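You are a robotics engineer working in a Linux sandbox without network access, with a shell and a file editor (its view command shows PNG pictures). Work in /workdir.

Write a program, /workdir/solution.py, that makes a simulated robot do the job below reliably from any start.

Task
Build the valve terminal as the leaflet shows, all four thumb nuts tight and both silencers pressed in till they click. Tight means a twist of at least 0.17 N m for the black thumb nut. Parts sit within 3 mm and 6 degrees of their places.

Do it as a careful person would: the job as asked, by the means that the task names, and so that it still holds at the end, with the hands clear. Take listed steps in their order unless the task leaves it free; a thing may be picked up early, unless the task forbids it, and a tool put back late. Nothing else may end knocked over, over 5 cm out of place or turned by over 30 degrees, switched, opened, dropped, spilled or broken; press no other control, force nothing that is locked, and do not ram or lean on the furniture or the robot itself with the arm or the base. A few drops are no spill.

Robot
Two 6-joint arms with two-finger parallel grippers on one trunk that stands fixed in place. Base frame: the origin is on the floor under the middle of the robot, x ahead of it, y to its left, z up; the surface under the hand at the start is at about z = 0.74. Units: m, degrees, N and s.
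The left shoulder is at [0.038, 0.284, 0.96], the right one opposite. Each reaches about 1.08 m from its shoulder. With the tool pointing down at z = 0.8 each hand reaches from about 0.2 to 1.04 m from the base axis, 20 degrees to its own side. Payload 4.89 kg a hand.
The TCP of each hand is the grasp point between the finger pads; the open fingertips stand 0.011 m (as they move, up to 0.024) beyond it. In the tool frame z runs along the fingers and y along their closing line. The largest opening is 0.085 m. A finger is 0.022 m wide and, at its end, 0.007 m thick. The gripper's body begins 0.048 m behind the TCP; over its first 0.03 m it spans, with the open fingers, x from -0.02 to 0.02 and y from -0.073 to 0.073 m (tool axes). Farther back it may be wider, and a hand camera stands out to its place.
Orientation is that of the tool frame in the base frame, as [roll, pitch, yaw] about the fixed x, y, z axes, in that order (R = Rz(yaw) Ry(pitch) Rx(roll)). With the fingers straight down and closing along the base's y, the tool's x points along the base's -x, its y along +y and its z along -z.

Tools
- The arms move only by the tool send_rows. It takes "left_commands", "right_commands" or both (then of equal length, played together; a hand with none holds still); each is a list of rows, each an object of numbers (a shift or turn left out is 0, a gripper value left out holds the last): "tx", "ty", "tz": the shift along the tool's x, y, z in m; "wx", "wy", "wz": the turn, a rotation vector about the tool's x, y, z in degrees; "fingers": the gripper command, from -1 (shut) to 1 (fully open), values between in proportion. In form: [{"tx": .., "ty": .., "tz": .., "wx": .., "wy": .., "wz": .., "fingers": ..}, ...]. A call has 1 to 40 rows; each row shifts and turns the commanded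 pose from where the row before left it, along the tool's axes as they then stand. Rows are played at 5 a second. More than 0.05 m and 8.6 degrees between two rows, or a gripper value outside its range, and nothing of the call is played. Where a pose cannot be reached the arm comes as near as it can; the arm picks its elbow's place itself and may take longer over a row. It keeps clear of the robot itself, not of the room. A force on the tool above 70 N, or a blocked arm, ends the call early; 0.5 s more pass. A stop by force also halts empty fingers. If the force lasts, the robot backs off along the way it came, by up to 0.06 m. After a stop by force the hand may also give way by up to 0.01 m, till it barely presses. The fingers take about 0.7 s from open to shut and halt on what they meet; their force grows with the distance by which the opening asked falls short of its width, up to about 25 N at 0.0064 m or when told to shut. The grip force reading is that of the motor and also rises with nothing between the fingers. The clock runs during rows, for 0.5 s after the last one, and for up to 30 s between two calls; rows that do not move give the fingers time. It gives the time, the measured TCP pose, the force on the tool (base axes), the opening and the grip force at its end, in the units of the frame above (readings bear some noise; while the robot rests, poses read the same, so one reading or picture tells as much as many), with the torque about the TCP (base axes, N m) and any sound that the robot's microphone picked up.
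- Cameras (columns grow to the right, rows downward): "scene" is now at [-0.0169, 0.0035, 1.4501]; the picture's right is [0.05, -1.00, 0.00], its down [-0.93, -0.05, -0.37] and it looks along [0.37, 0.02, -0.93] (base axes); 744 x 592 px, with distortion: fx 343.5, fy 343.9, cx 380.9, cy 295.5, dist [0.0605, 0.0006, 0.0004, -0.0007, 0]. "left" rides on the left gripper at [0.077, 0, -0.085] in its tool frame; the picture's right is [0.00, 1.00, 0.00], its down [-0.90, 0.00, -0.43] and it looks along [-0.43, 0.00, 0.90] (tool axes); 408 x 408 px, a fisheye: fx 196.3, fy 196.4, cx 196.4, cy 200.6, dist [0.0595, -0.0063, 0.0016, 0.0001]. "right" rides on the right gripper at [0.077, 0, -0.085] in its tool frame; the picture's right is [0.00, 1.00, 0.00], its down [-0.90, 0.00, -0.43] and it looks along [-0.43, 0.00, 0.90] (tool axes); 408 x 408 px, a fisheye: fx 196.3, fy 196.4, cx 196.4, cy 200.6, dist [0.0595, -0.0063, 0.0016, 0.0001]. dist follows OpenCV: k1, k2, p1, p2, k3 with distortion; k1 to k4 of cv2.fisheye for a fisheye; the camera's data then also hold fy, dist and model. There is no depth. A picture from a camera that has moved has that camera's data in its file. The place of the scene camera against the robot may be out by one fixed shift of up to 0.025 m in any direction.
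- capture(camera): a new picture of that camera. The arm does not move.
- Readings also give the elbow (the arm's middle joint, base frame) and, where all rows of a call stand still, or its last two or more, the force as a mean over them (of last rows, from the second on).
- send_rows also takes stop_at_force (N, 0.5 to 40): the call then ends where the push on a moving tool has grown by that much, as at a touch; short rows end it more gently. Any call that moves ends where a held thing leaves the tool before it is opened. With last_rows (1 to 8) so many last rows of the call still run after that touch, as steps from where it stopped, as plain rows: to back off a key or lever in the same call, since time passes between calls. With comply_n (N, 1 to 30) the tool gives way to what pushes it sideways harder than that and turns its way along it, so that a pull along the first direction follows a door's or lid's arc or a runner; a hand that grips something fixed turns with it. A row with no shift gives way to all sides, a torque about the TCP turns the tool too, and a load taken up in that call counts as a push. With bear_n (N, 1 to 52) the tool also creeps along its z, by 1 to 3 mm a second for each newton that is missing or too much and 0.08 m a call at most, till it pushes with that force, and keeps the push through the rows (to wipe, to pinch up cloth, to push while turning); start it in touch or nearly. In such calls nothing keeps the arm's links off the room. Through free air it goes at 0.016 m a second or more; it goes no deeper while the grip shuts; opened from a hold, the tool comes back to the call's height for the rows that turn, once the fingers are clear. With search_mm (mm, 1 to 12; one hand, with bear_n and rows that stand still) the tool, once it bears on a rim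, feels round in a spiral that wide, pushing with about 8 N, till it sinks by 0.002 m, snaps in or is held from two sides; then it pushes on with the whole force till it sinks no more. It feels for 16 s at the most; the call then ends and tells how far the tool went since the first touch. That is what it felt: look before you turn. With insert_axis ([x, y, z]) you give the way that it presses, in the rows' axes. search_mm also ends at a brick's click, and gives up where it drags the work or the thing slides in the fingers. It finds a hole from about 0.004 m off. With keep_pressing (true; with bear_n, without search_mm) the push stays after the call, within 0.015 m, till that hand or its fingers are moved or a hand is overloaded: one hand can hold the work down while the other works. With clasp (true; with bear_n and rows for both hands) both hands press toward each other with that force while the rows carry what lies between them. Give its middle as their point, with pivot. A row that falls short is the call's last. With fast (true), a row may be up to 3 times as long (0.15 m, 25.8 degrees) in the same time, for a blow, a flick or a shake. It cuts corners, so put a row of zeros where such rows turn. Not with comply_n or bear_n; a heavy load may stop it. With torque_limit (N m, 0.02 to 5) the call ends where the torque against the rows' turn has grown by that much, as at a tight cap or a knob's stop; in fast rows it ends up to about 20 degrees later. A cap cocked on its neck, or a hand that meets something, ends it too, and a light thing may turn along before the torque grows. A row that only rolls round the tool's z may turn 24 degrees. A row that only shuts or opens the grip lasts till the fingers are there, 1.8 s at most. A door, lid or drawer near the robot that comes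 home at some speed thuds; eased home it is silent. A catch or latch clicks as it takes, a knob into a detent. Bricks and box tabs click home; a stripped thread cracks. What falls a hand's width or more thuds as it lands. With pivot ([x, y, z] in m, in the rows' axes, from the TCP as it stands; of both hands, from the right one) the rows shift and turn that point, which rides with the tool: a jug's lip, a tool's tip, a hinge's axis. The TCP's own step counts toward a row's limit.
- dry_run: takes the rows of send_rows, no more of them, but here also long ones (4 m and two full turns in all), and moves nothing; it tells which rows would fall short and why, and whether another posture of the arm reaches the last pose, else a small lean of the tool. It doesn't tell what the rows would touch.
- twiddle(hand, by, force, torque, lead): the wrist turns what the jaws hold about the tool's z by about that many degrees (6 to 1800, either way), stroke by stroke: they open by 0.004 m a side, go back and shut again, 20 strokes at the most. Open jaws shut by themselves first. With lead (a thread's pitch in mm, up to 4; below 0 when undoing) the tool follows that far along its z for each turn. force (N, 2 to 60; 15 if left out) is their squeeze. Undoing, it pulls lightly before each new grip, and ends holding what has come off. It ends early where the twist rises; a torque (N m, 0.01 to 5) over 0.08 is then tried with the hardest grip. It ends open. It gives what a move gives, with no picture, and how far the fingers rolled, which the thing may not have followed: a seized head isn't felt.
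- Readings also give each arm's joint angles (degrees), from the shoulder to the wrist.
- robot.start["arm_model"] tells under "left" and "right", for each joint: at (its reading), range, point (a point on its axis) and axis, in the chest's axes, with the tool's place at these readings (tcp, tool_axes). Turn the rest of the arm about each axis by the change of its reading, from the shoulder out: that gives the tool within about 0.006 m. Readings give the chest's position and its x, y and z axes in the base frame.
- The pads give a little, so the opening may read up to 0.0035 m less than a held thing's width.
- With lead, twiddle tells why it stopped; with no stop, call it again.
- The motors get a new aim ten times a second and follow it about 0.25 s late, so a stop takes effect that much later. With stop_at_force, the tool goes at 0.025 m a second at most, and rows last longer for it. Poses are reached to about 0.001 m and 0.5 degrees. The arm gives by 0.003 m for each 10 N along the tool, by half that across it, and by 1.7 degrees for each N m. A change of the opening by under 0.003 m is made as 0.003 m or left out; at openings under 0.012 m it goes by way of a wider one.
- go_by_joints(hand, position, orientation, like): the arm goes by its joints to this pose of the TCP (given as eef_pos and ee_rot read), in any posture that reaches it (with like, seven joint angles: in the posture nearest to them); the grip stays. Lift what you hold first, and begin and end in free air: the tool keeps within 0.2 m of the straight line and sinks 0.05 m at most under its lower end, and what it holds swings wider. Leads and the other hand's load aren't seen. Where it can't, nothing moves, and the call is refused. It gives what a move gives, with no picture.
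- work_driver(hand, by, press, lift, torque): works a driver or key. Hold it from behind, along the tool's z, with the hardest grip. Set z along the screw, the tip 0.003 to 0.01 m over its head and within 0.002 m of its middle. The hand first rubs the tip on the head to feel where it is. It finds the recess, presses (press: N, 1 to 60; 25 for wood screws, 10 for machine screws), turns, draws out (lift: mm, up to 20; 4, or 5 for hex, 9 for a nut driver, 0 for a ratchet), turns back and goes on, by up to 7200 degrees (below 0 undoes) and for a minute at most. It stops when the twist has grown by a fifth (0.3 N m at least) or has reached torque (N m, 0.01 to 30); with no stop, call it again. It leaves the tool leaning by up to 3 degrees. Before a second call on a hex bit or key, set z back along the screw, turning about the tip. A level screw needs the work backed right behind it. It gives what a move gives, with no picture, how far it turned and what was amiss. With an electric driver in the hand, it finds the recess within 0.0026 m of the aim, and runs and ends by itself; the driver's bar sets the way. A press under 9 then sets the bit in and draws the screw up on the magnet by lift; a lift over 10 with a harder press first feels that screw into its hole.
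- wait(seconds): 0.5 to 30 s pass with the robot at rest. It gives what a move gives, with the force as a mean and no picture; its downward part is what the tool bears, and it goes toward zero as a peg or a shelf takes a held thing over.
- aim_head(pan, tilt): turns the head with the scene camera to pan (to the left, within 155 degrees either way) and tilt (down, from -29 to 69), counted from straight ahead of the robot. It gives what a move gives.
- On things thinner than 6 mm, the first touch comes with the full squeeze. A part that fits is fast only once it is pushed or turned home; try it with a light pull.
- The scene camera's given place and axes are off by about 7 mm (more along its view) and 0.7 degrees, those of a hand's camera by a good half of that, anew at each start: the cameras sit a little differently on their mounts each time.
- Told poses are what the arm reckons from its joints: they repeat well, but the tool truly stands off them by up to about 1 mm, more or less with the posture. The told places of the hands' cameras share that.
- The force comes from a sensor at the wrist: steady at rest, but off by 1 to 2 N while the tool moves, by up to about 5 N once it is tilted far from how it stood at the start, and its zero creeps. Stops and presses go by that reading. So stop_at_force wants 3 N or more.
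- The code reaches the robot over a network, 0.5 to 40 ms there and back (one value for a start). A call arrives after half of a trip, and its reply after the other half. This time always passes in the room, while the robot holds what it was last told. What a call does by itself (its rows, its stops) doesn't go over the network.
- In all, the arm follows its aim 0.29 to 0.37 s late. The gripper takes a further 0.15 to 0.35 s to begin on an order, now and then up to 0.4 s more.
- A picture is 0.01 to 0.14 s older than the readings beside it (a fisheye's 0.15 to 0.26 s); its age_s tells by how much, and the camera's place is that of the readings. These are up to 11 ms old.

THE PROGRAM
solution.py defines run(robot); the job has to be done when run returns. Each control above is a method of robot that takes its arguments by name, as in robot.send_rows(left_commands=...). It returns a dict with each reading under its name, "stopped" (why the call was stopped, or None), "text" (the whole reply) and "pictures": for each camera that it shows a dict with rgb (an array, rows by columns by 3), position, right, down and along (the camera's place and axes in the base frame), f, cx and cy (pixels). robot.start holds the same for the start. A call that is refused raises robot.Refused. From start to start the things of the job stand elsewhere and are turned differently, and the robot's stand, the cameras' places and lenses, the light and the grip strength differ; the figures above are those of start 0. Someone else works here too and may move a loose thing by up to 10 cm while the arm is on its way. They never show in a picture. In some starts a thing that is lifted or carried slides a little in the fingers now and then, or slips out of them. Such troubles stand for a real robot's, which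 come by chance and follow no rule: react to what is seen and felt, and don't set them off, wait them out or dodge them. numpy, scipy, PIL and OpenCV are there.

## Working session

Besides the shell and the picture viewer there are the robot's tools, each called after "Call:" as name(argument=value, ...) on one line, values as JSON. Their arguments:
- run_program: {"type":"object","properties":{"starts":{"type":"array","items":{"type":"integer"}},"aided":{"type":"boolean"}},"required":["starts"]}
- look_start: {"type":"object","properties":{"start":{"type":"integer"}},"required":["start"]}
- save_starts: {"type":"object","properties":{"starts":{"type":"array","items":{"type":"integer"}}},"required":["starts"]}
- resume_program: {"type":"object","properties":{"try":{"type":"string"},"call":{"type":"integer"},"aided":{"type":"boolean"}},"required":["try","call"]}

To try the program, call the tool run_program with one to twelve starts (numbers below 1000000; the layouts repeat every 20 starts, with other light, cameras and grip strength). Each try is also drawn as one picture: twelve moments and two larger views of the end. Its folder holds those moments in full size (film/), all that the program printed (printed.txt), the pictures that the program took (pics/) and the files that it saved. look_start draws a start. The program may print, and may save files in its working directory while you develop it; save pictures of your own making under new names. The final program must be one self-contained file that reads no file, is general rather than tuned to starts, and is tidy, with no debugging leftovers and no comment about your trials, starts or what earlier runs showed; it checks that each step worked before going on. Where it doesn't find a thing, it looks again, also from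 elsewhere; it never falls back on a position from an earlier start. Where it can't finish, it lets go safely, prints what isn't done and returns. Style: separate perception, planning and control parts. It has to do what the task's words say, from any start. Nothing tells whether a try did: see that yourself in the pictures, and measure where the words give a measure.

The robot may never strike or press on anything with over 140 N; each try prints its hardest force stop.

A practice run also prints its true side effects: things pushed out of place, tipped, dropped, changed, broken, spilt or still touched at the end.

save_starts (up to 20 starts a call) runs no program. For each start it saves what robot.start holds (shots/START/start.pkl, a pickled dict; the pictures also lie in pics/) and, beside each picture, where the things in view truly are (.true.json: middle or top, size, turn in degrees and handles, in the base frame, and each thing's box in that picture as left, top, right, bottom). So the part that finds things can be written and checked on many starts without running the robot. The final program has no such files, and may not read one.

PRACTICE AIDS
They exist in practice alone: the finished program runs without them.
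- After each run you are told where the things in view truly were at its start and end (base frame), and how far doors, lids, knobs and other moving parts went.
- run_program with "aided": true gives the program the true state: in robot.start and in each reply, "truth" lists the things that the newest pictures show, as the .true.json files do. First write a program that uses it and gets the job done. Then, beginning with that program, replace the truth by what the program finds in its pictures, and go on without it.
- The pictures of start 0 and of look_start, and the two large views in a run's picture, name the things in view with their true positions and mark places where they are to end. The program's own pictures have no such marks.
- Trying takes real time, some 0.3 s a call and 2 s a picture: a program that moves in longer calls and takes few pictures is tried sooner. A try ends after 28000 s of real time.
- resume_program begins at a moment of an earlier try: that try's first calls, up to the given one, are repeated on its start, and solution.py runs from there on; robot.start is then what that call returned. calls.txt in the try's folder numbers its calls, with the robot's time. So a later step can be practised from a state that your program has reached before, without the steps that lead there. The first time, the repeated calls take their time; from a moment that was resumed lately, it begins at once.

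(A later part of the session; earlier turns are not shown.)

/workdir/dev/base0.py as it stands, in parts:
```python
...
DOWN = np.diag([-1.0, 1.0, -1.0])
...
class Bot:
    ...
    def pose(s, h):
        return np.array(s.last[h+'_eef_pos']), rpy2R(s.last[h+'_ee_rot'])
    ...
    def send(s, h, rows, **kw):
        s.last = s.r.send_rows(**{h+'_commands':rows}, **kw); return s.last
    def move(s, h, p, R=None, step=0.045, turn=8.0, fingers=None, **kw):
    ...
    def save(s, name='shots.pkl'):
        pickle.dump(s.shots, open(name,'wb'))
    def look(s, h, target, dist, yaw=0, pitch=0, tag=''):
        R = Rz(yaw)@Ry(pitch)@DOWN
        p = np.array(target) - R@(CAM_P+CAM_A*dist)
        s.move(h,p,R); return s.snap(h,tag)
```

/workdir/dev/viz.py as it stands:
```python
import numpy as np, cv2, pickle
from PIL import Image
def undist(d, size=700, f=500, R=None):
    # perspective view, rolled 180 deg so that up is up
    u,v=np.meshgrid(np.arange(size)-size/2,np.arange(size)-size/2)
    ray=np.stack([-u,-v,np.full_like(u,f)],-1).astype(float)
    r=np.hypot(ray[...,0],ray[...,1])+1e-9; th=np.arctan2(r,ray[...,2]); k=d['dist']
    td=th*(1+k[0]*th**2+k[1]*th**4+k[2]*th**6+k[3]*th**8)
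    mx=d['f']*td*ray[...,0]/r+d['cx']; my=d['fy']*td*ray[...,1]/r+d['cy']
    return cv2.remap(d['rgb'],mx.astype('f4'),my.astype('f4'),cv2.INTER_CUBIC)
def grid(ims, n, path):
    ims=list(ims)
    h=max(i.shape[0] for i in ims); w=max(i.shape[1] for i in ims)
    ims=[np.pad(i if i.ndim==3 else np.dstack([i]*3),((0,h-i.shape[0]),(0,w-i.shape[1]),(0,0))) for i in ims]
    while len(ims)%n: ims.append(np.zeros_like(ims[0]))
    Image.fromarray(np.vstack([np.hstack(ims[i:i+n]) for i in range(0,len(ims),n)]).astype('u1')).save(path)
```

View /workdir/tmp/a.png

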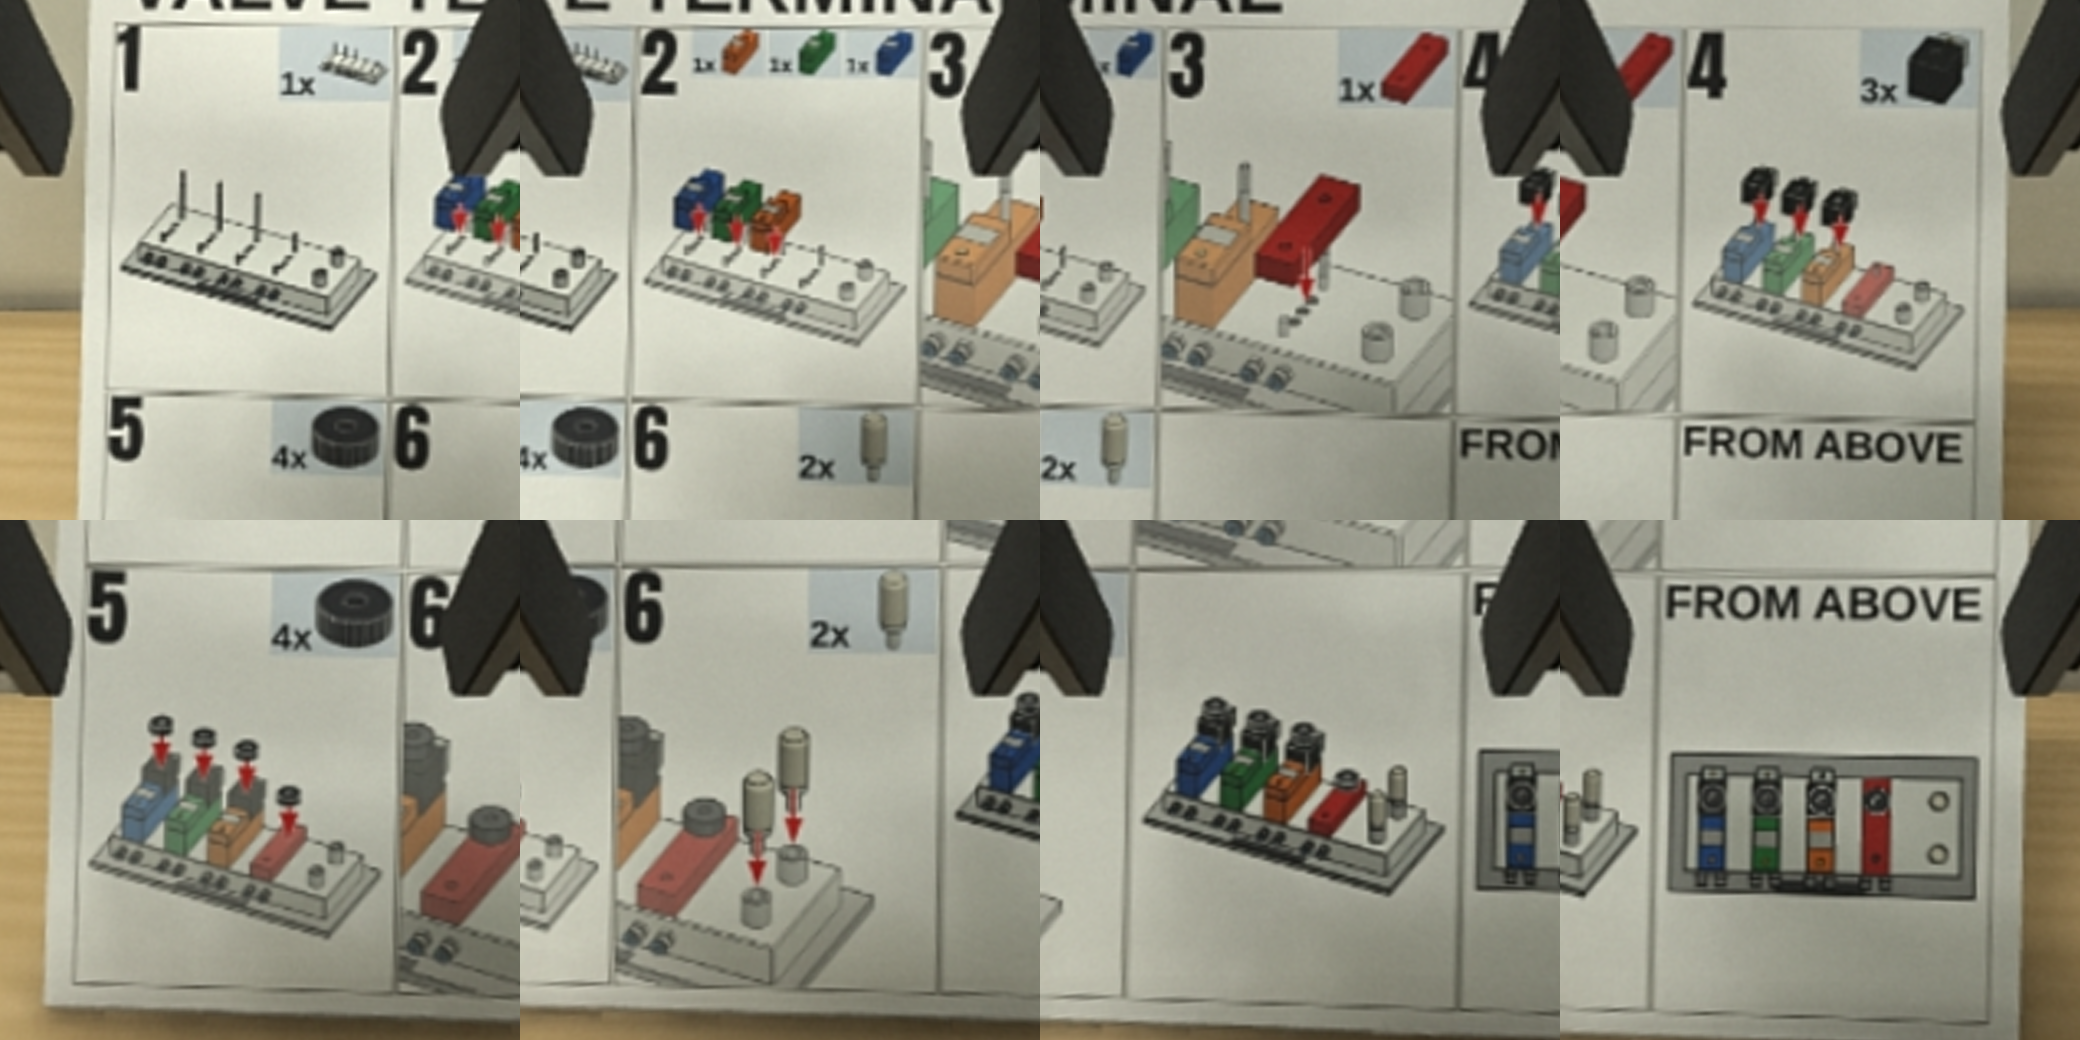

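View /workdir/tmp/b.png

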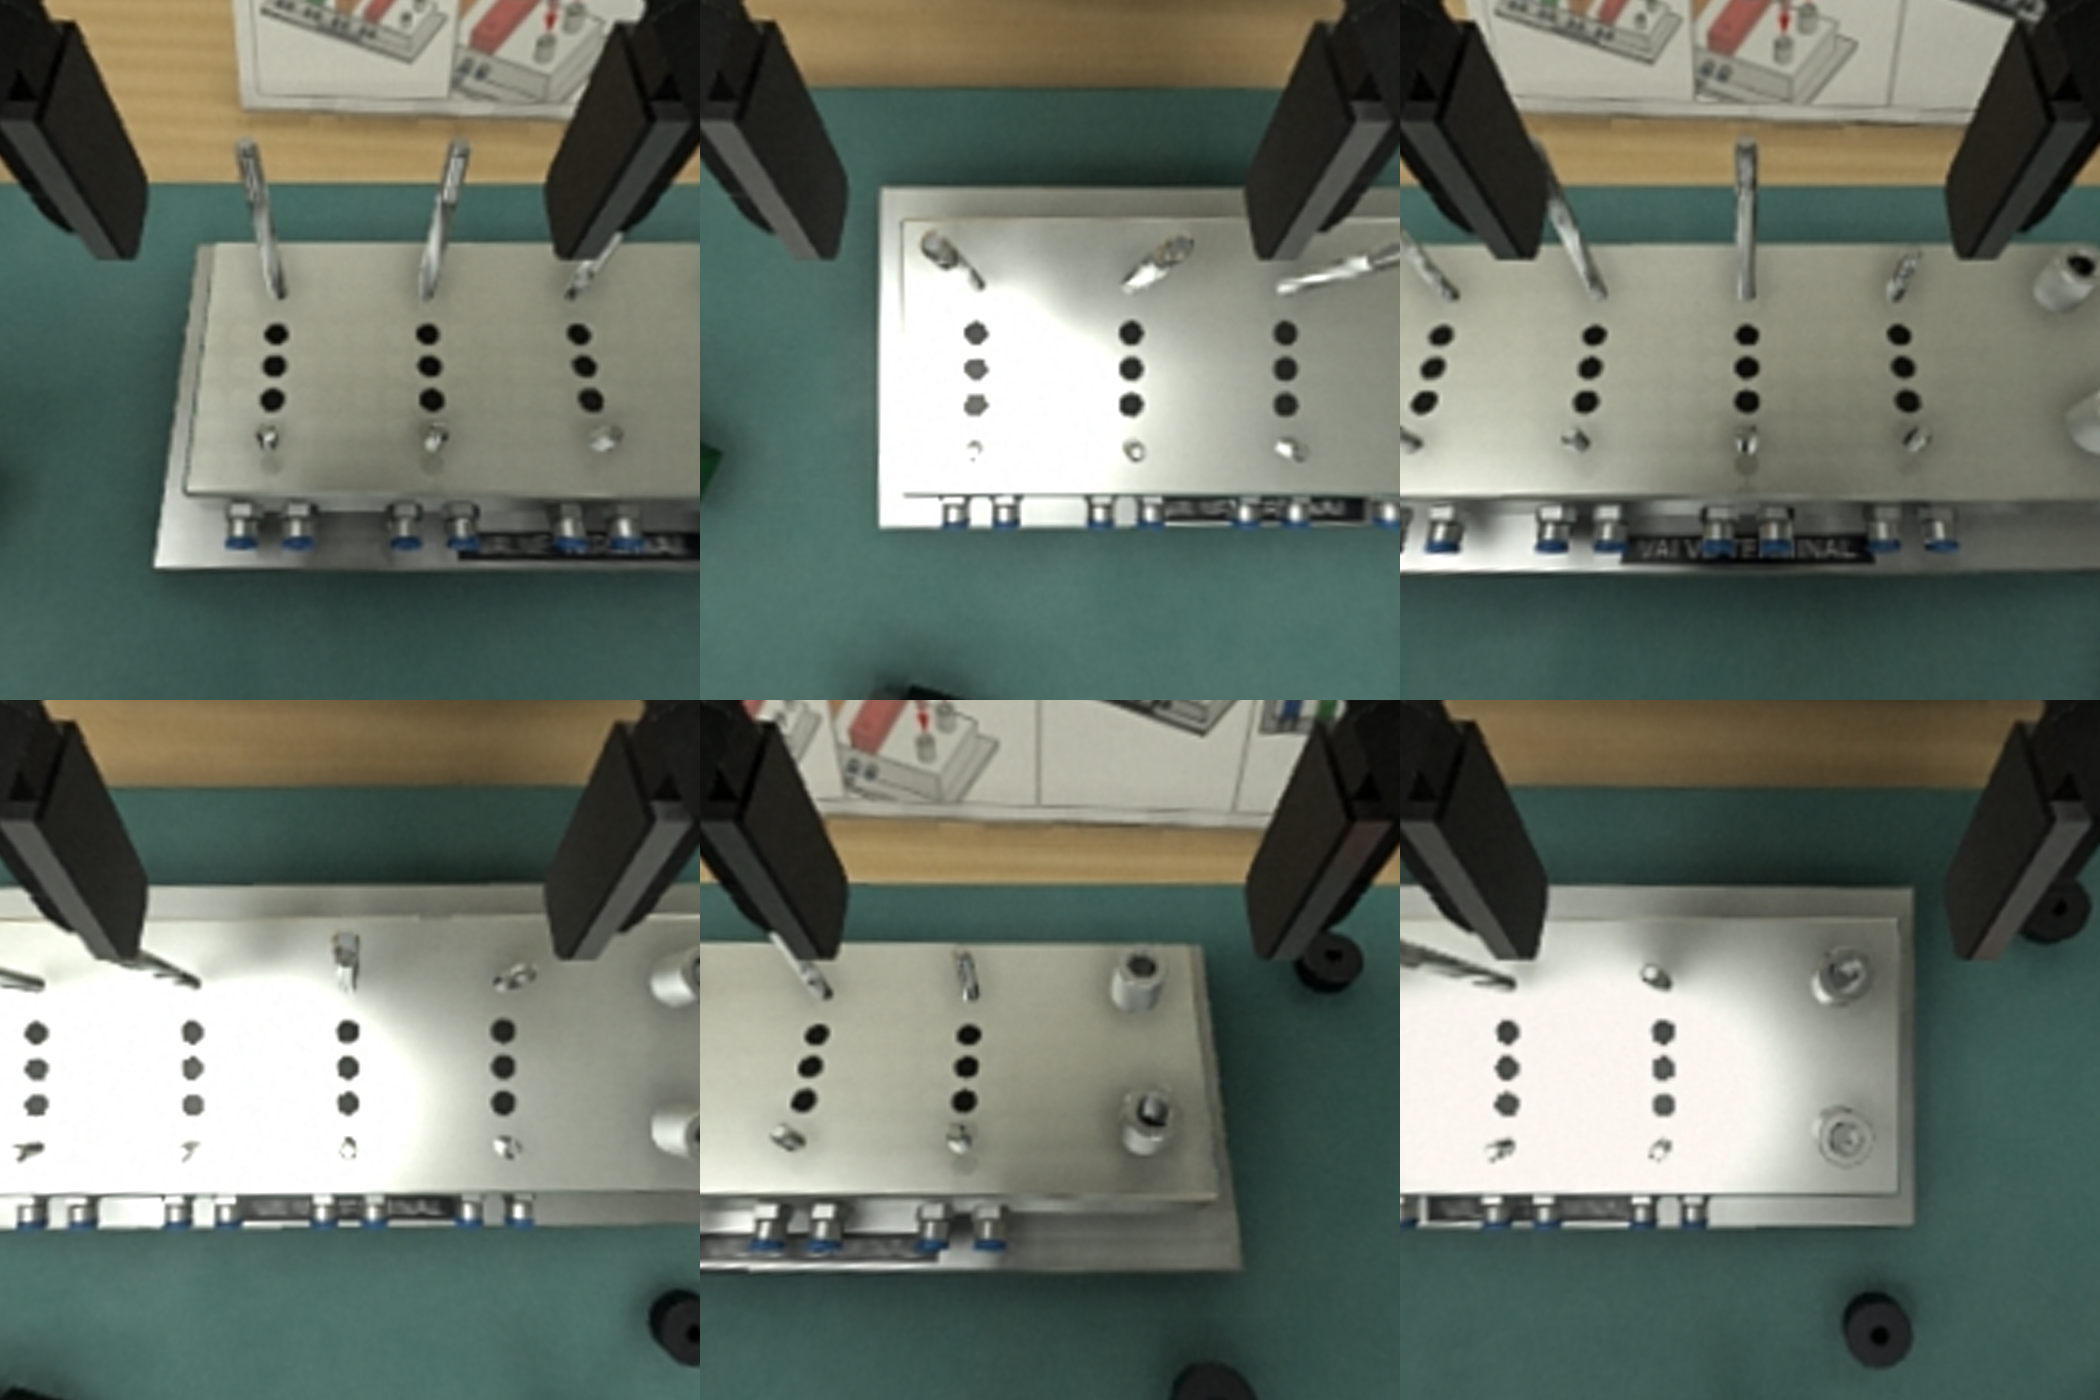

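```bash
cd /workdir/dev && cat > ex2.py <<'EOF'
def run(robot):
    t0=time.time()
    b = Bot(robot)
    T = robot.start['truth']
    get=lambda n:[t for t in T if t['name']==n]
    M = np.array(get('valve manifold')[0]['centre'])
    b.move('right',[0.45,-0.45,1.1],DOWN)
    b.move('left',[0.45,0.1,0.95],DOWN)
    # servo test
    def show(tag):
        print(tag, b.last['t'], b.last['left_eef_pos'], b.last['left_ee_rot'], b.last['left_force'])
    show('a')
    for i in range(3):
        b.send('left',[{}]); show('zero')
    for i in range(6):
        b.send('left',[{'tx':0.0003}]); show('x+.3')
    for i in range(6):
        b.send('left',[{'tx':-0.0003}]); show('x-.3')
    for i in range(4):
        b.send('left',[{'ty':0.001}]); show('y+1')
    for i in range(4):
        b.send('left',[{'ty':-0.001}]); show('y-1')
    for i in range(4):
        b.send('left',[{'wz':0.3}]); show('wz')
    for i in range(4):
        b.send('left',[{'wy':0.3}]); show('wy')
    b.last=robot.wait(seconds=2); show('wait')
    print('real',time.time()-t0)
    for yaw,pitch in ((0,0),(60,0),(-60,0),(0,-20),(0,15),(120,0)):
        b.look('left', M*[1,1,0]+[0,0.03,0.785], 0.22, yaw, pitch,'man')
    for n in ('green valve','blue valve','solenoid coil','red blanking plate'):
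        c=np.array(get(n)[0]['centre'])
        b.move('left',np.array(b.pose('left')[0])*[1,1,0]+[0,0,0.95])
        b.move('left',c*[1,1,0]+[0,0,0.95],DOWN)
        for yaw,pitch in ((0,0),(-60,-15),(60,-15)):
            b.look('left', c, 0.165, yaw, pitch,n)
    b.move('left',np.array(b.pose('left')[0])*[1,1,0]+[0,0,0.95])
    b.move('left',[0.45,0.45,1.1],DOWN)
    for n,i in (('black thumb nut',0),('white silencer',0),('white silencer',1)):
        c=np.array(get(n)[i]['centre'])
        b.move('right',np.array(b.pose('right')[0])*[1,1,0]+[0,0,0.95])
        b.move('right',c*[1,1,0]+[0,0,0.95],DOWN)
        for yaw,pitch in ((0,0),(60,-15)):
            b.look('right', c, 0.165, yaw, pitch,n)
    b.save()
    print('real',time.time()-t0)
EOF
cat base0.py ex2.py > ../solution.py
```

```text
(no output)
```

Call:
run_program(starts=[6], aided=true)

```text
start 6: the program ran to its end; ended at 115 s after 98 calls; force stops 0; side effects: none; picture: runs/004_start6/film.png
truly, at the start (base frame, m): valve manifold middle [0.482, 0.031, 0.806], turned -89.0 degrees; blue valve middle [0.632, 0.339, 0.753], turned -158.0 degrees; solenoid coil middle [0.287, 0.301, 0.767], turned 23.0 degrees; green valve middle [0.435, 0.237, 0.774], turned 77.0 degrees; solenoid coil middle [0.364, 0.451, 0.76], turned -33.0 degrees; orange valve middle [0.462, 0.299, 0.774], turned -91.0 degrees; solenoid coil middle [0.295, 0.187, 0.767], turned 153.0 degrees; red blanking plate middle [0.335, 0.027, 0.76], turned 18.0 degrees; black thumb nut middle [0.324, -0.346, 0.759], turned 118.0 degrees; black thumb nut middle [0.558, -0.227, 0.759], turned 123.0 degrees; black thumb nut middle [0.493, -0.316, 0.759], turned -175.0 degrees; black thumb nut middle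 [0.603, -0.1, 0.752], turned -63.0 degrees; white silencer middle [0.329, -0.09, 0.779], turned 27.0 degrees; white silencer middle [0.413, -0.407, 0.749], turned -4.0 degrees; valve terminal leaflet middle [0.772, 0.012, 0.873], turned -86.0 degrees; valve terminal board middle [0.432, 0.031, 0.755], turned -89.0 degrees
truly, at the end (base frame, m): valve manifold middle [0.482, 0.031, 0.806], turned -89.0 degrees; blue valve middle [0.632, 0.339, 0.753], turned -158.0 degrees; solenoid coil middle [0.287, 0.301, 0.767], turned 23.0 degrees; green valve middle [0.435, 0.237, 0.774], turned 77.0 degrees; solenoid coil middle [0.364, 0.451, 0.76], turned -33.0 degrees; orange valve middle [0.462, 0.299, 0.774], turned -91.0 degrees; solenoid coil middle [0.295, 0.187, 0.767], turned 153.0 degrees; red blanking plate middle [0.335, 0.027, 0.76], turned 18.0 degrees; black thumb nut middle [0.324, -0.346, 0.759], turned 118.0 degrees; black thumb nut middle [0.558, -0.227, 0.759], turned 123.0 degrees; black thumb nut middle [0.493, -0.316, 0.759], turned -175.0 degrees; black thumb nut middle [0.603, -0.1, 0.752], turned -63.0 degrees; white silencer middle [0.329, -0.09, 0.779], turned 27.0 degrees; white silencer middle [0.413, -0.407, 0.749], turned -4.0 degrees; yellow light sensor middle [0.394, 0.718, 0.749], turned -15.0 degrees; purple mini valve middle [0.528, 0.72, 0.749], turned 10.0 degrees
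64 0.8232] err [-0.6  0.3 -0.3] [-0.05 -0.5   0.19] t 86.8 F [1.1, -0.1, 0.0] w 0.0851 j [34.7, 12.8, 0.0, 138.2, 165.1, 83.4, -24.7]
move left [0.3296 0.0176 0.8232] err [ 0.8 -0.3 -0.6] [0.03 0.   0.1 ] t 90.7 F [-0.8, -0.9, -0.1] w 0.0851 j [47.4, 19.5, 0.0, 119.6, 134.5, 104.3, 107.9]
move left [0.3304 0.0173 0.95  ] err [0.4 0.  0.4] [0.03 0.   0.1 ] t 92.1 F [-0.7, -0.9, -0.6] w 0.0851 j [47.3, 7.5, 0.0, 111.5, 114.5, 104.3, 107.7]
move left [0.45 0.45 1.1 ] err [-1.4 -0.2  0.4] [ 0.1  0.4 -0.2] t 95.0 F [0.0, -0.6, 0.0] w 0.0851 j [-24.4, -16.9, 0.0, 110.4, 93.1, 90.1, -24.2]
move right [ 0.45   -0.4497  0.95  ] err [ 0.1 -0.7 -0.4] [0.  0.1 0. ] t 96.4 F [0.3, -0.2, -0.2] w 0.0851 j [-24.4, -10.4, 0.0, 128.8, 118.3, 90.0, -24.4]
move right [ 0.324 -0.346  0.95 ] err [-0.2  0.3  0. ] [ 0.2 -0.2  0. ] t 97.9 F [0.3, -0.3, -0.2] w 0.0851 j [-13.4, -33.3, 0.0, 141.7, 108.6, 90.1, -13.4]
move right [ 0.3299 -0.346   0.8228] err [0.1 0.8 0.7] [-0.1  0.1  0. ] t 99.2 F [0.4, 0.0, 0.3] w 0.0851 j [-13.2, -13.0, 0.0, 154.9, 141.7, 89.9, -13.2]
move right [ 0.3186 -0.3554  0.8222] err [8.1 6.3 0.6] [ 4.9   8.57 38.08] t 100.7 F [0.3, -0.1, -0.1] w 0.0851 j [-19.4, -17.5, 0.0, 159.0, 144.3, 84.9, -40.8]
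move right [ 0.3267 -0.3491  0.95  ] err [-0.8 -0.4 -0.6] [ 0.11 -0.1   0.1 ] t 102.0 F [-0.1, 0.1, -0.6] w 0.0851 j [-19.5, -37.9, 0.0, 144.2, 109.3, 85.0, -40.9]
move right [ 0.329 -0.09   0.95 ] err [ 0.5  0.2 -0.1] [ 0.2  0.3 -0.1] t 104.1 F [0.0, -0.4, 0.2] w 0.0851 j [32.5, -4.9, 0.0, 124.1, 118.8, 90.0, 32.5]
move right [ 0.3349 -0.09    0.8428] err [0.1 0.7 0.4] [-0.2  0.  -0.1] t 105.4 F [0.3, 0.4, 0.0] w 0.0851 j [32.0, 7.0, 0.0, 132.2, 139.3, 89.8, 31.9]
move right [ 0.3236 -0.0994  0.8422] err [-0.1 -0.3  0.3] [ 0.1 -0.2  0. ] t 107.8 F [0.4, 0.2, -0.3] w 0.0851 j [26.6, 2.5, 0.0, 145.1, 160.4, 81.8, -32.4]
move right [ 0.3235 -0.0997  0.95  ] err [ 0.1  0.3 -0.4] [0.03 0.1  0.1 ] t 109.1 F [0.4, 0.4, -0.2] w 0.0851 j [26.7, -13.8, 0.0, 136.4, 135.4, 81.9, -32.3]
move right [ 0.413 -0.407  0.95 ] err [-0.6 -0.2  0.4] [-0.1 -0.1 -0. ] t 111.4 F [-0.3, -0.2, 0.0] w 0.0851 j [-20.4, -17.2, 0.0, 133.5, 116.3, 89.8, -20.4]
move right [ 0.4189 -0.407   0.8128] err [ 0.1 -0.5 -0.5] [0.1 0.  0. ] t 112.9 F [0.1, 0.0, 0.0] w 0.0851 j [-19.8, 2.9, 0.0, 144.4, 147.3, 90.1, -19.8]
move right [ 0.4076 -0.4164  0.8122] err [ 0.5  0.3 -0.2] [ 0.1 -0.  -0. ] t 115.2 F [0.8, 0.3, -0.2] w 0.0851 j [-33.7, -1.1, 0.0, 150.5, 148.5, 75.1, -93.8]
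real 85.57589673995972
```

```bash
cd /workdir/dev; sed -n 1,50p ../runs/004_start6/printed.txt | cut -c1-170; python3 -c "
from viz import *
S=pickle.load(open('../runs/004_start6/shots.pkl','rb'))
print([s['tag'] for s in S])
grid([undist(s,420,560) for s in S[6:18]],4,'../tmp/a.png')
grid([undist(s,400,900) for s in S[18:]],3,'../tmp/b.png')
"
```

```text
move right [ 0.45 -0.45  1.1 ] err [-0.5  0.5  0.4] [-0.2 -0.1 -0. ] t 2.3 F [-0.3, 0.2, 0.0] w 0.0851 j [-24.5, -17.1, 0.0, 110.6, 93.5, 89.8, -24.6]
move left [0.45 0.1  0.95] err [-0.1 -0.2 -0.2] [-0.1 -0.   0. ] t 4.2 F [0.3, 0.0, 0.1] w 0.0851 j [24.0, 5.9, 0.0, 113.2, 119.2, 90.1, 24.1]
a 4.2 [0.4499, 0.0998, 0.9498] [179.9, 0.0, 180.0] [0.3, 0.0, 0.1]
zero 5.1 [0.4502, 0.1, 0.95] [180.0, 0.0, 180.0] [0.4, 0.1, 0.4]
zero 6.0 [0.4502, 0.1001, 0.95] [180.0, 0.0, 180.0] [0.2, 0.2, 0.5]
zero 6.9 [0.4502, 0.1001, 0.95] [180.0, 0.0, 180.0] [0.5, 0.4, 0.1]
x+.3 7.8 [0.4502, 0.1, 0.95] [180.0, 0.0, 180.0] [0.3, 0.1, 0.5]
x+.3 8.7 [0.4502, 0.1001, 0.95] [180.0, 0.0, 180.0] [0.1, 0.2, 0.5]
x+.3 9.5 [0.449, 0.1, 0.9498] [180.0, 0.0, 180.0] [0.4, -0.2, 0.3]
x+.3 10.4 [0.449, 0.1, 0.9498] [180.0, 0.0, 180.0] [0.4, 0.0, 0.5]
x+.3 11.3 [0.449, 0.1, 0.9498] [180.0, 0.0, 180.0] [0.3, -0.1, 0.3]
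x+.3 12.2 [0.4482, 0.1003, 0.9498] [180.0, 0.0, 180.0] [0.4, 0.3, -0.1]
x-.3 13.1 [0.4482, 0.1003, 0.9498] [180.0, 0.0, 180.0] [0.4, 0.5, -0.3]
x-.3 14.0 [0.4491, 0.1002, 0.9498] [180.0, 0.0, 180.0] [-0.1, 0.1, -0.1]
x-.3 14.9 [0.4491, 0.1002, 0.9498] [180.0, 0.0, 180.0] [0.0, 0.1, 0.2]
x-.3 15.8 [0.4491, 0.1002, 0.9498] [180.0, 0.0, 180.0] [0.3, -0.1, -0.2]
x-.3 16.6 [0.4501, 0.1002, 0.95] [180.0, 0.0, 180.0] [0.6, -0.2, 0.4]
x-.3 17.5 [0.4501, 0.1002, 0.95] [180.0, 0.0, 180.0] [0.3, 0.1, 0.2]
y+1 18.4 [0.4502, 0.101, 0.9499] [180.0, 0.0, 180.0] [0.6, -0.1, -0.1]
y+1 19.3 [0.4503, 0.1021, 0.9499] [180.0, 0.0, 180.0] [0.3, -0.3, 0.4]
y+1 20.2 [0.4502, 0.1032, 0.9499] [180.0, 0.0, 180.0] [0.4, -0.3, 0.0]
y+1 21.1 [0.4502, 0.1044, 0.9497] [180.0, 0.0, 180.0] [0.2, 0.1, -0.2]
y-1 22.0 [0.4501, 0.1032, 0.9497] [180.0, 0.0, 180.0] [0.5, -0.1, 0.2]
y-1 22.9 [0.45, 0.1019, 0.9499] [180.0, 0.0, 180.0] [0.1, -0.1, 0.0]
y-1 23.8 [0.4499, 0.1013, 0.95] [180.0, 0.0, 180.0] [0.3, -0.3, 0.1]
y-1 24.6 [0.4501, 0.1003, 0.9499] [180.0, 0.0, 180.0] [0.6, 0.7, 0.1]
wz 25.5 [0.4501, 0.1004, 0.9499] [180.0, 0.0, 180.0] [0.4, 0.2, 0.0]
wz 26.4 [0.4501, 0.1004, 0.9499] [180.0, 0.0, 179.5] [0.3, 0.1, -0.5]
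wz 27.3 [0.4501, 0.1003, 0.9498] [-180.0, 0.0, 179.0] [-0.1, 0.4, 0.0]
wz 28.2 [0.4501, 0.1003, 0.9498] [-180.0, 0.0, 179.0] [-0.1, 0.5, -0.2]
wy 29.1 [0.4501, 0.1003, 0.9498] [-180.0, 0.0, 179.0] [-0.3, 0.1, -0.2]
wy 30.0 [0.4502, 0.1003, 0.9499] [-179.9, -0.5, 179.0] [0.2, 0.3, 0.0]
wy 30.9 [0.4503, 0.1003, 0.95] [-179.9, -0.9, 179.0] [0.0, 0.3, 0.0]
wy 31.8 [0.4502, 0.1003, 0.9499] [-179.9, -1.0, 179.0] [-0.2, 0.0, -0.1]
wait 34.3 [0.4503, 0.1003, 0.9499] [-179.9, -1.0, 179.0] [0.1, 0.1, 0.0]
real 20.78814172744751
move left [0.4642 0.061  0.8984] err [-0.6 -0.1 -0.7] [-0.2  0.1  0.3] t 35.4 F [-0.2, 0.4, 0.1] w 0.0851 j [27.4, 14.6, 0.0, 111.5, 126.0, 90.1, 27.1]
move left [0.4731 0.0456 0.8984] err [ 0.3 -0.3  0.1] [ 0.   0.3 -0.1] t 37.7 F [-0.1, 0.3, 0.1] w 0.0851 j [28.1, 16.6, 0.0, 108.8, 125.4, 89.7, 88.3]
move left [0.4731 0.0764 0.8984] err [0.1 0.6 0.8] [-0.3 -0.1 -0.1] t 41.6 F [0.3, -0.4, -0.1] w 0.0851 j [25.3, 14.0, 0.0, 112.2, 126.5, 90.2, -34.6]
move left [0.4265 0.061  0.8855] err [-0.9 -0.1  0.3] [0.03 0.3  0.09] t 43.9 F [0.3, -0.7, -0.6] w 0.0851 j [34.6, 10.9, 0.0, 127.2, 154.6, 101.0, 32.9]
move left [0.4941 0.061  0.8992] err [ 0.6 -0.1  0.5] [ 0.15 -0.2  -0.19] t 45.6 F [0.3, 0.0, 0.2] w 0.0851 j [23.2, 22.2, 0.0, 97.8, 106.4, 84.1, 22.7]
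move left [0.4909 0.0456 0.8984] err [-0.1 -0.3 -0.8] [ 0.1 -0.1  0.2] t 49.5 F [0.1, 0.1, 0.3] w 0.0851 j [27.5, 18.3, 0.0, 106.5, 124.8, 90.1, 147.3]
move left [0.4908 0.0453 0.95  ] err [-0.5  0.1 -0.3] [0. 0. 0.] t 50.6 F [0.2, -0.2, -0.1] w 0.0851 j [27.5, 14.5, 0.0, 102.8, 117.3, 90.1, 147.3]
move left [0.435 0.237 0.95 ] err [ 0.4 -1.1  0.6] [-0.2 -0.1  0.2] t 54.3 F [-0.1, -0.3, -0.2] w 0.0851 j [7.6, -6.4, 0.0, 125.3, 119.0, 90.2, 7.3]
move left [0.4409 0.237  0.8378] err [-0.4  0.4 -0. ] [0.1 0.3 0.2] t 55.6 F [0.2, -0.2, 0.6] w 0.0851 j [7.0, 6.8, 0.0, 133.4, 140.0, 89.9, 6.9]
move left [0.4296 0.2464 0.8372] err [0.5 0.1 0.3] [-0.25 -0.2  -0.19] t 57.9 F [0.1, 0.1, -0.4] w 0.0851 j [-2.6, 2.1, 0.0, 144.3, 153.7, 76.6, -61.5]
move left [0.4296 0.2276 0.8372] err [-0.7 -0.2 -0.6] [-0.2  0.  -0. ] t 61.7 F [-0.3, -0.6, -0.2] w 0.0851 j [17.5, 8.7, 0.0, 134.8, 146.6, 104.7, 77.2]
move left [0.4289 0.2274 0.95  ] err [ 0.3 -0.3  0. ] [-0.   0.1  0. ] t 63.0 F [-0.4, -1.0, -0.6] w 0.0851 j [17.5, -5.0, 0.0, 126.5, 124.7, 104.6, 77.1]
move left [0.632 0.339 0.95 ] err [-0.3  0.5  0.4] [ 0.1  0.1 -0.1] t 65.3 F [0.3, -0.2, -0.3] w 0.0851 j [-5.4, 15.3, 0.0, 101.5, 116.7, 89.9, -5.4]
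move left [0.6379 0.339  0.8168] err [0.2 0.  0.2] [ 0.   0.2 -0.2] t 66.6 F [0.1, -0.1, 0.5] w 0.0851 j [-5.3, 27.1, 0.0, 108.3, 135.2, 90.0, -5.2]
['man', 'man', 'man', 'man', 'man', 'man', 'green valve', 'green valve', 'green valve', 'blue valve', 'blue valve', 'blue valve', 'solenoid coil', 'solenoid coil', 'solenoid coil', 'red blanking plate', 'red blanking plate', 'red blanking plate', 'black thumb nut', 'black thumb nut', 'white silencer', 'white silencer', 'white silencer', 'white silencer']
```

View /workdir/tmp/a.png

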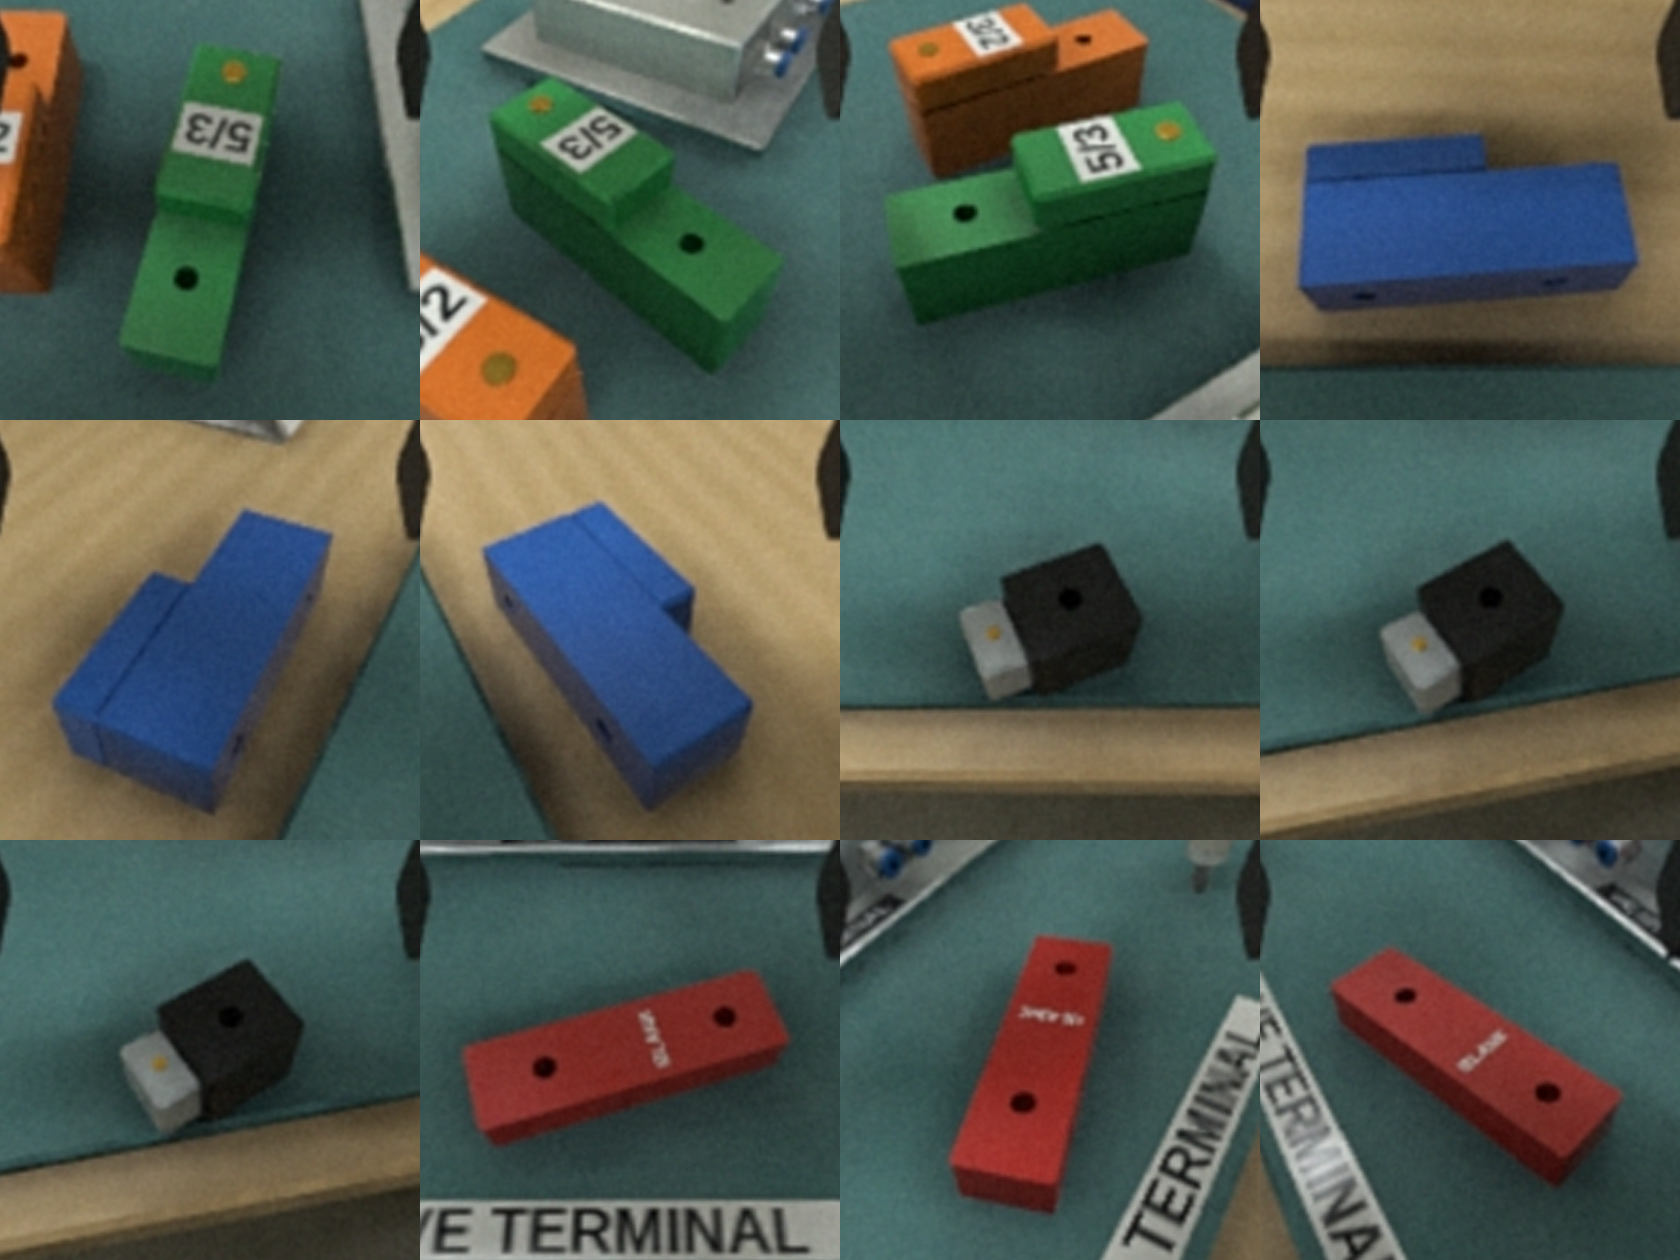

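View /workdir/tmp/b.png

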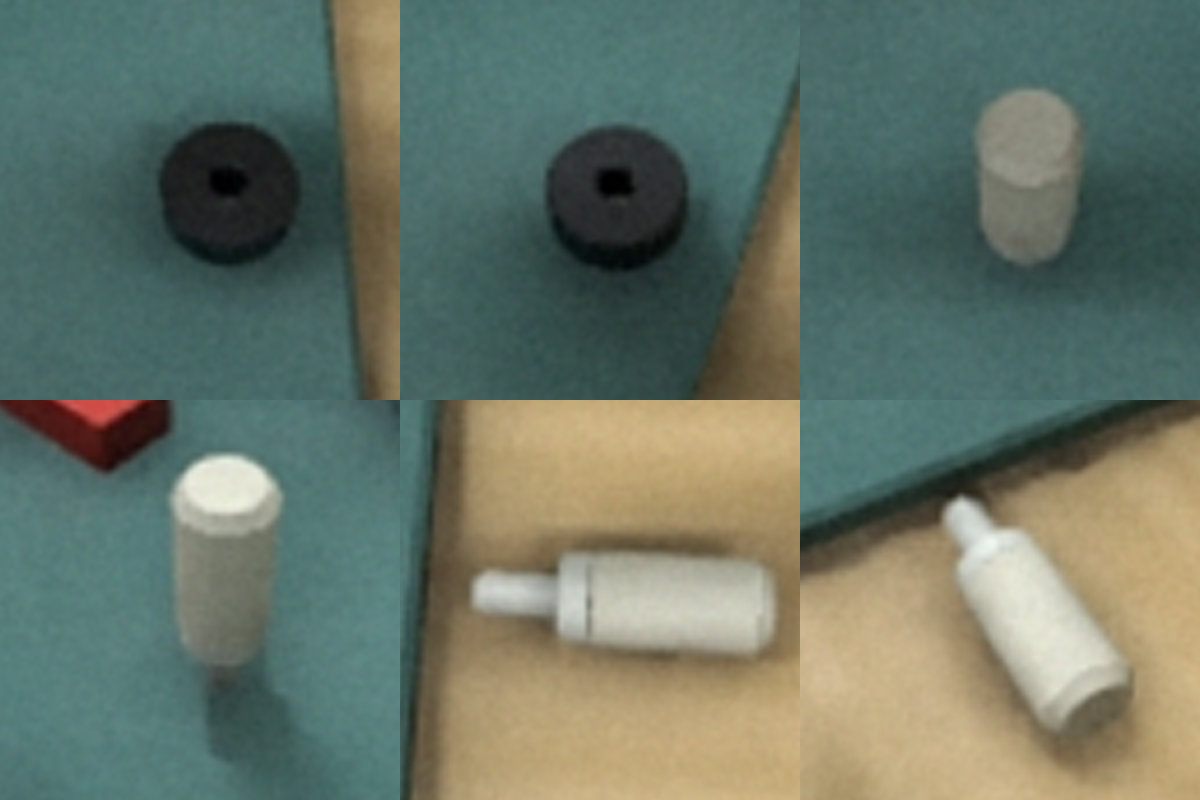

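```bash
cd /workdir/dev; cat > cam.py <<'EOF'
import numpy as np, cv2, pickle
from scipy.spatial.transform import Rotation as Rot
from scipy.optimize import least_squares
def rv(v): return Rot.from_rotvec(v).as_matrix()
def Rz(a): return Rot.from_euler('z', a, degrees=True).as_matrix()
class Cam:
    def __init__(s,d,delta=None):
        s.d=d; s.rgb=d['rgb']
        R=np.stack([d['right'],d['down'],d['along']],1); u,_,vt=np.linalg.svd(R); s.R0=u@vt; s.p0=np.array(d['position'])
        s.set(np.zeros(6) if delta is None else delta)
    def set(s,dl):
        s.p=s.p0+s.R0@dl[:3]; s.R=s.R0@rv(dl[3:]); return s
    def proj(s,P):
        q=(np.asarray(P)-s.p)@s.R; d=s.d; k=d['dist']
        if d['model']=='fisheye':
            r=np.hypot(q[...,0],q[...,1])+1e-12; th=np.arctan2(r,q[...,2])
            td=th*(1+k[0]*th**2+k[1]*th**4+k[2]*th**6+k[3]*th**8)
            return np.stack([d['f']*td*q[...,0]/r+d['cx'],d['fy']*td*q[...,1]/r+d['cy']],-1)
        x=q[...,0]/q[...,2]; y=q[...,1]/q[...,2]; r2=x*x+y*y; g=1+k[0]*r2+k[1]*r2**2+k[4]*r2**3
        return np.stack([d['f']*(x*g+2*k[2]*x*y+k[3]*(r2+2*x*x))+d['cx'],d['fy']*(y*g+k[2]*(r2+2*y*y)+2*k[3]*x*y)+d['cy']],-1)
    def ortho(s,origin,U,V,nu,nv,res):
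        a,b=np.meshgrid((np.arange(nu)-(nu-1)/2)*res,(np.arange(nv)-(nv-1)/2)*res)
        P=np.asarray(origin)+a[...,None]*np.asarray(U)+b[...,None]*np.asarray(V)
        uv=s.proj(P).astype('f4')
        return cv2.remap(s.rgb,uv[...,0],uv[...,1],cv2.INTER_CUBIC)
EOF
cat > m1.py <<'EOF'
from cam import *
from viz import grid
def dots(c,M,R,model):
    out=[]
    for i,m in enumerate(model):
        P=M+R@m
        res=0.00025; n=41
        cen=P
        for it in range(2):
            g=c.ortho(cen,R[:,0],R[:,1],n,n,res).mean(2)
            gs=cv2.GaussianBlur(g,(0,0),6); y,x=np.unravel_index(gs.argmin(),gs.shape)
            cen=cen+R[:,0]*(x-20)*res+R[:,1]*(y-20)*res
        n=45
        g=c.ortho(cen,R[:,0],R[:,1],n,n,res).mean(2)
        yy,xx=np.mgrid[:n,:n]-22; rr=np.hypot(xx,yy)
        bg=np.median(g[(rr>19)&(rr<22)]); fg=np.median(g[rr<8])
        if np.percentile(g[(rr>19)&(rr<22)],5)<0.6*bg or fg>0.7*bg: continue
        w=np.clip((bg-g)/(bg-fg),0,1)*(rr<20); w=np.clip((w-0.2)/0.6,0,1)
        cen=cen+R[:,0]*(w*xx).sum()/w.sum()*res+R[:,1]*(w*yy).sum()/w.sum()*res
        out.append((i,c.proj(cen),np.sqrt(w.sum()/np.pi)*res))
    return out
if __name__=='__main__':
  for run,M,yaw in (('003_start5',[0.433,-0.02,0.782],-90),('004_start6',[0.482,0.031,0.782],-89)):
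    S=[s for s in pickle.load(open(f'../runs/{run}/shots.pkl','rb')) if s['tag']=='man']
    C=[Cam(s) for s in S]; R=Rz(yaw); M=np.array(M)
    grid([c.ortho(M,R[:,0],-R[:,1],640,320,0.0005) for c in C[:6]],3,f'../tmp/o{run[:3]}.png')
EOF
python3 m1.py
```

```text
(no output)
```

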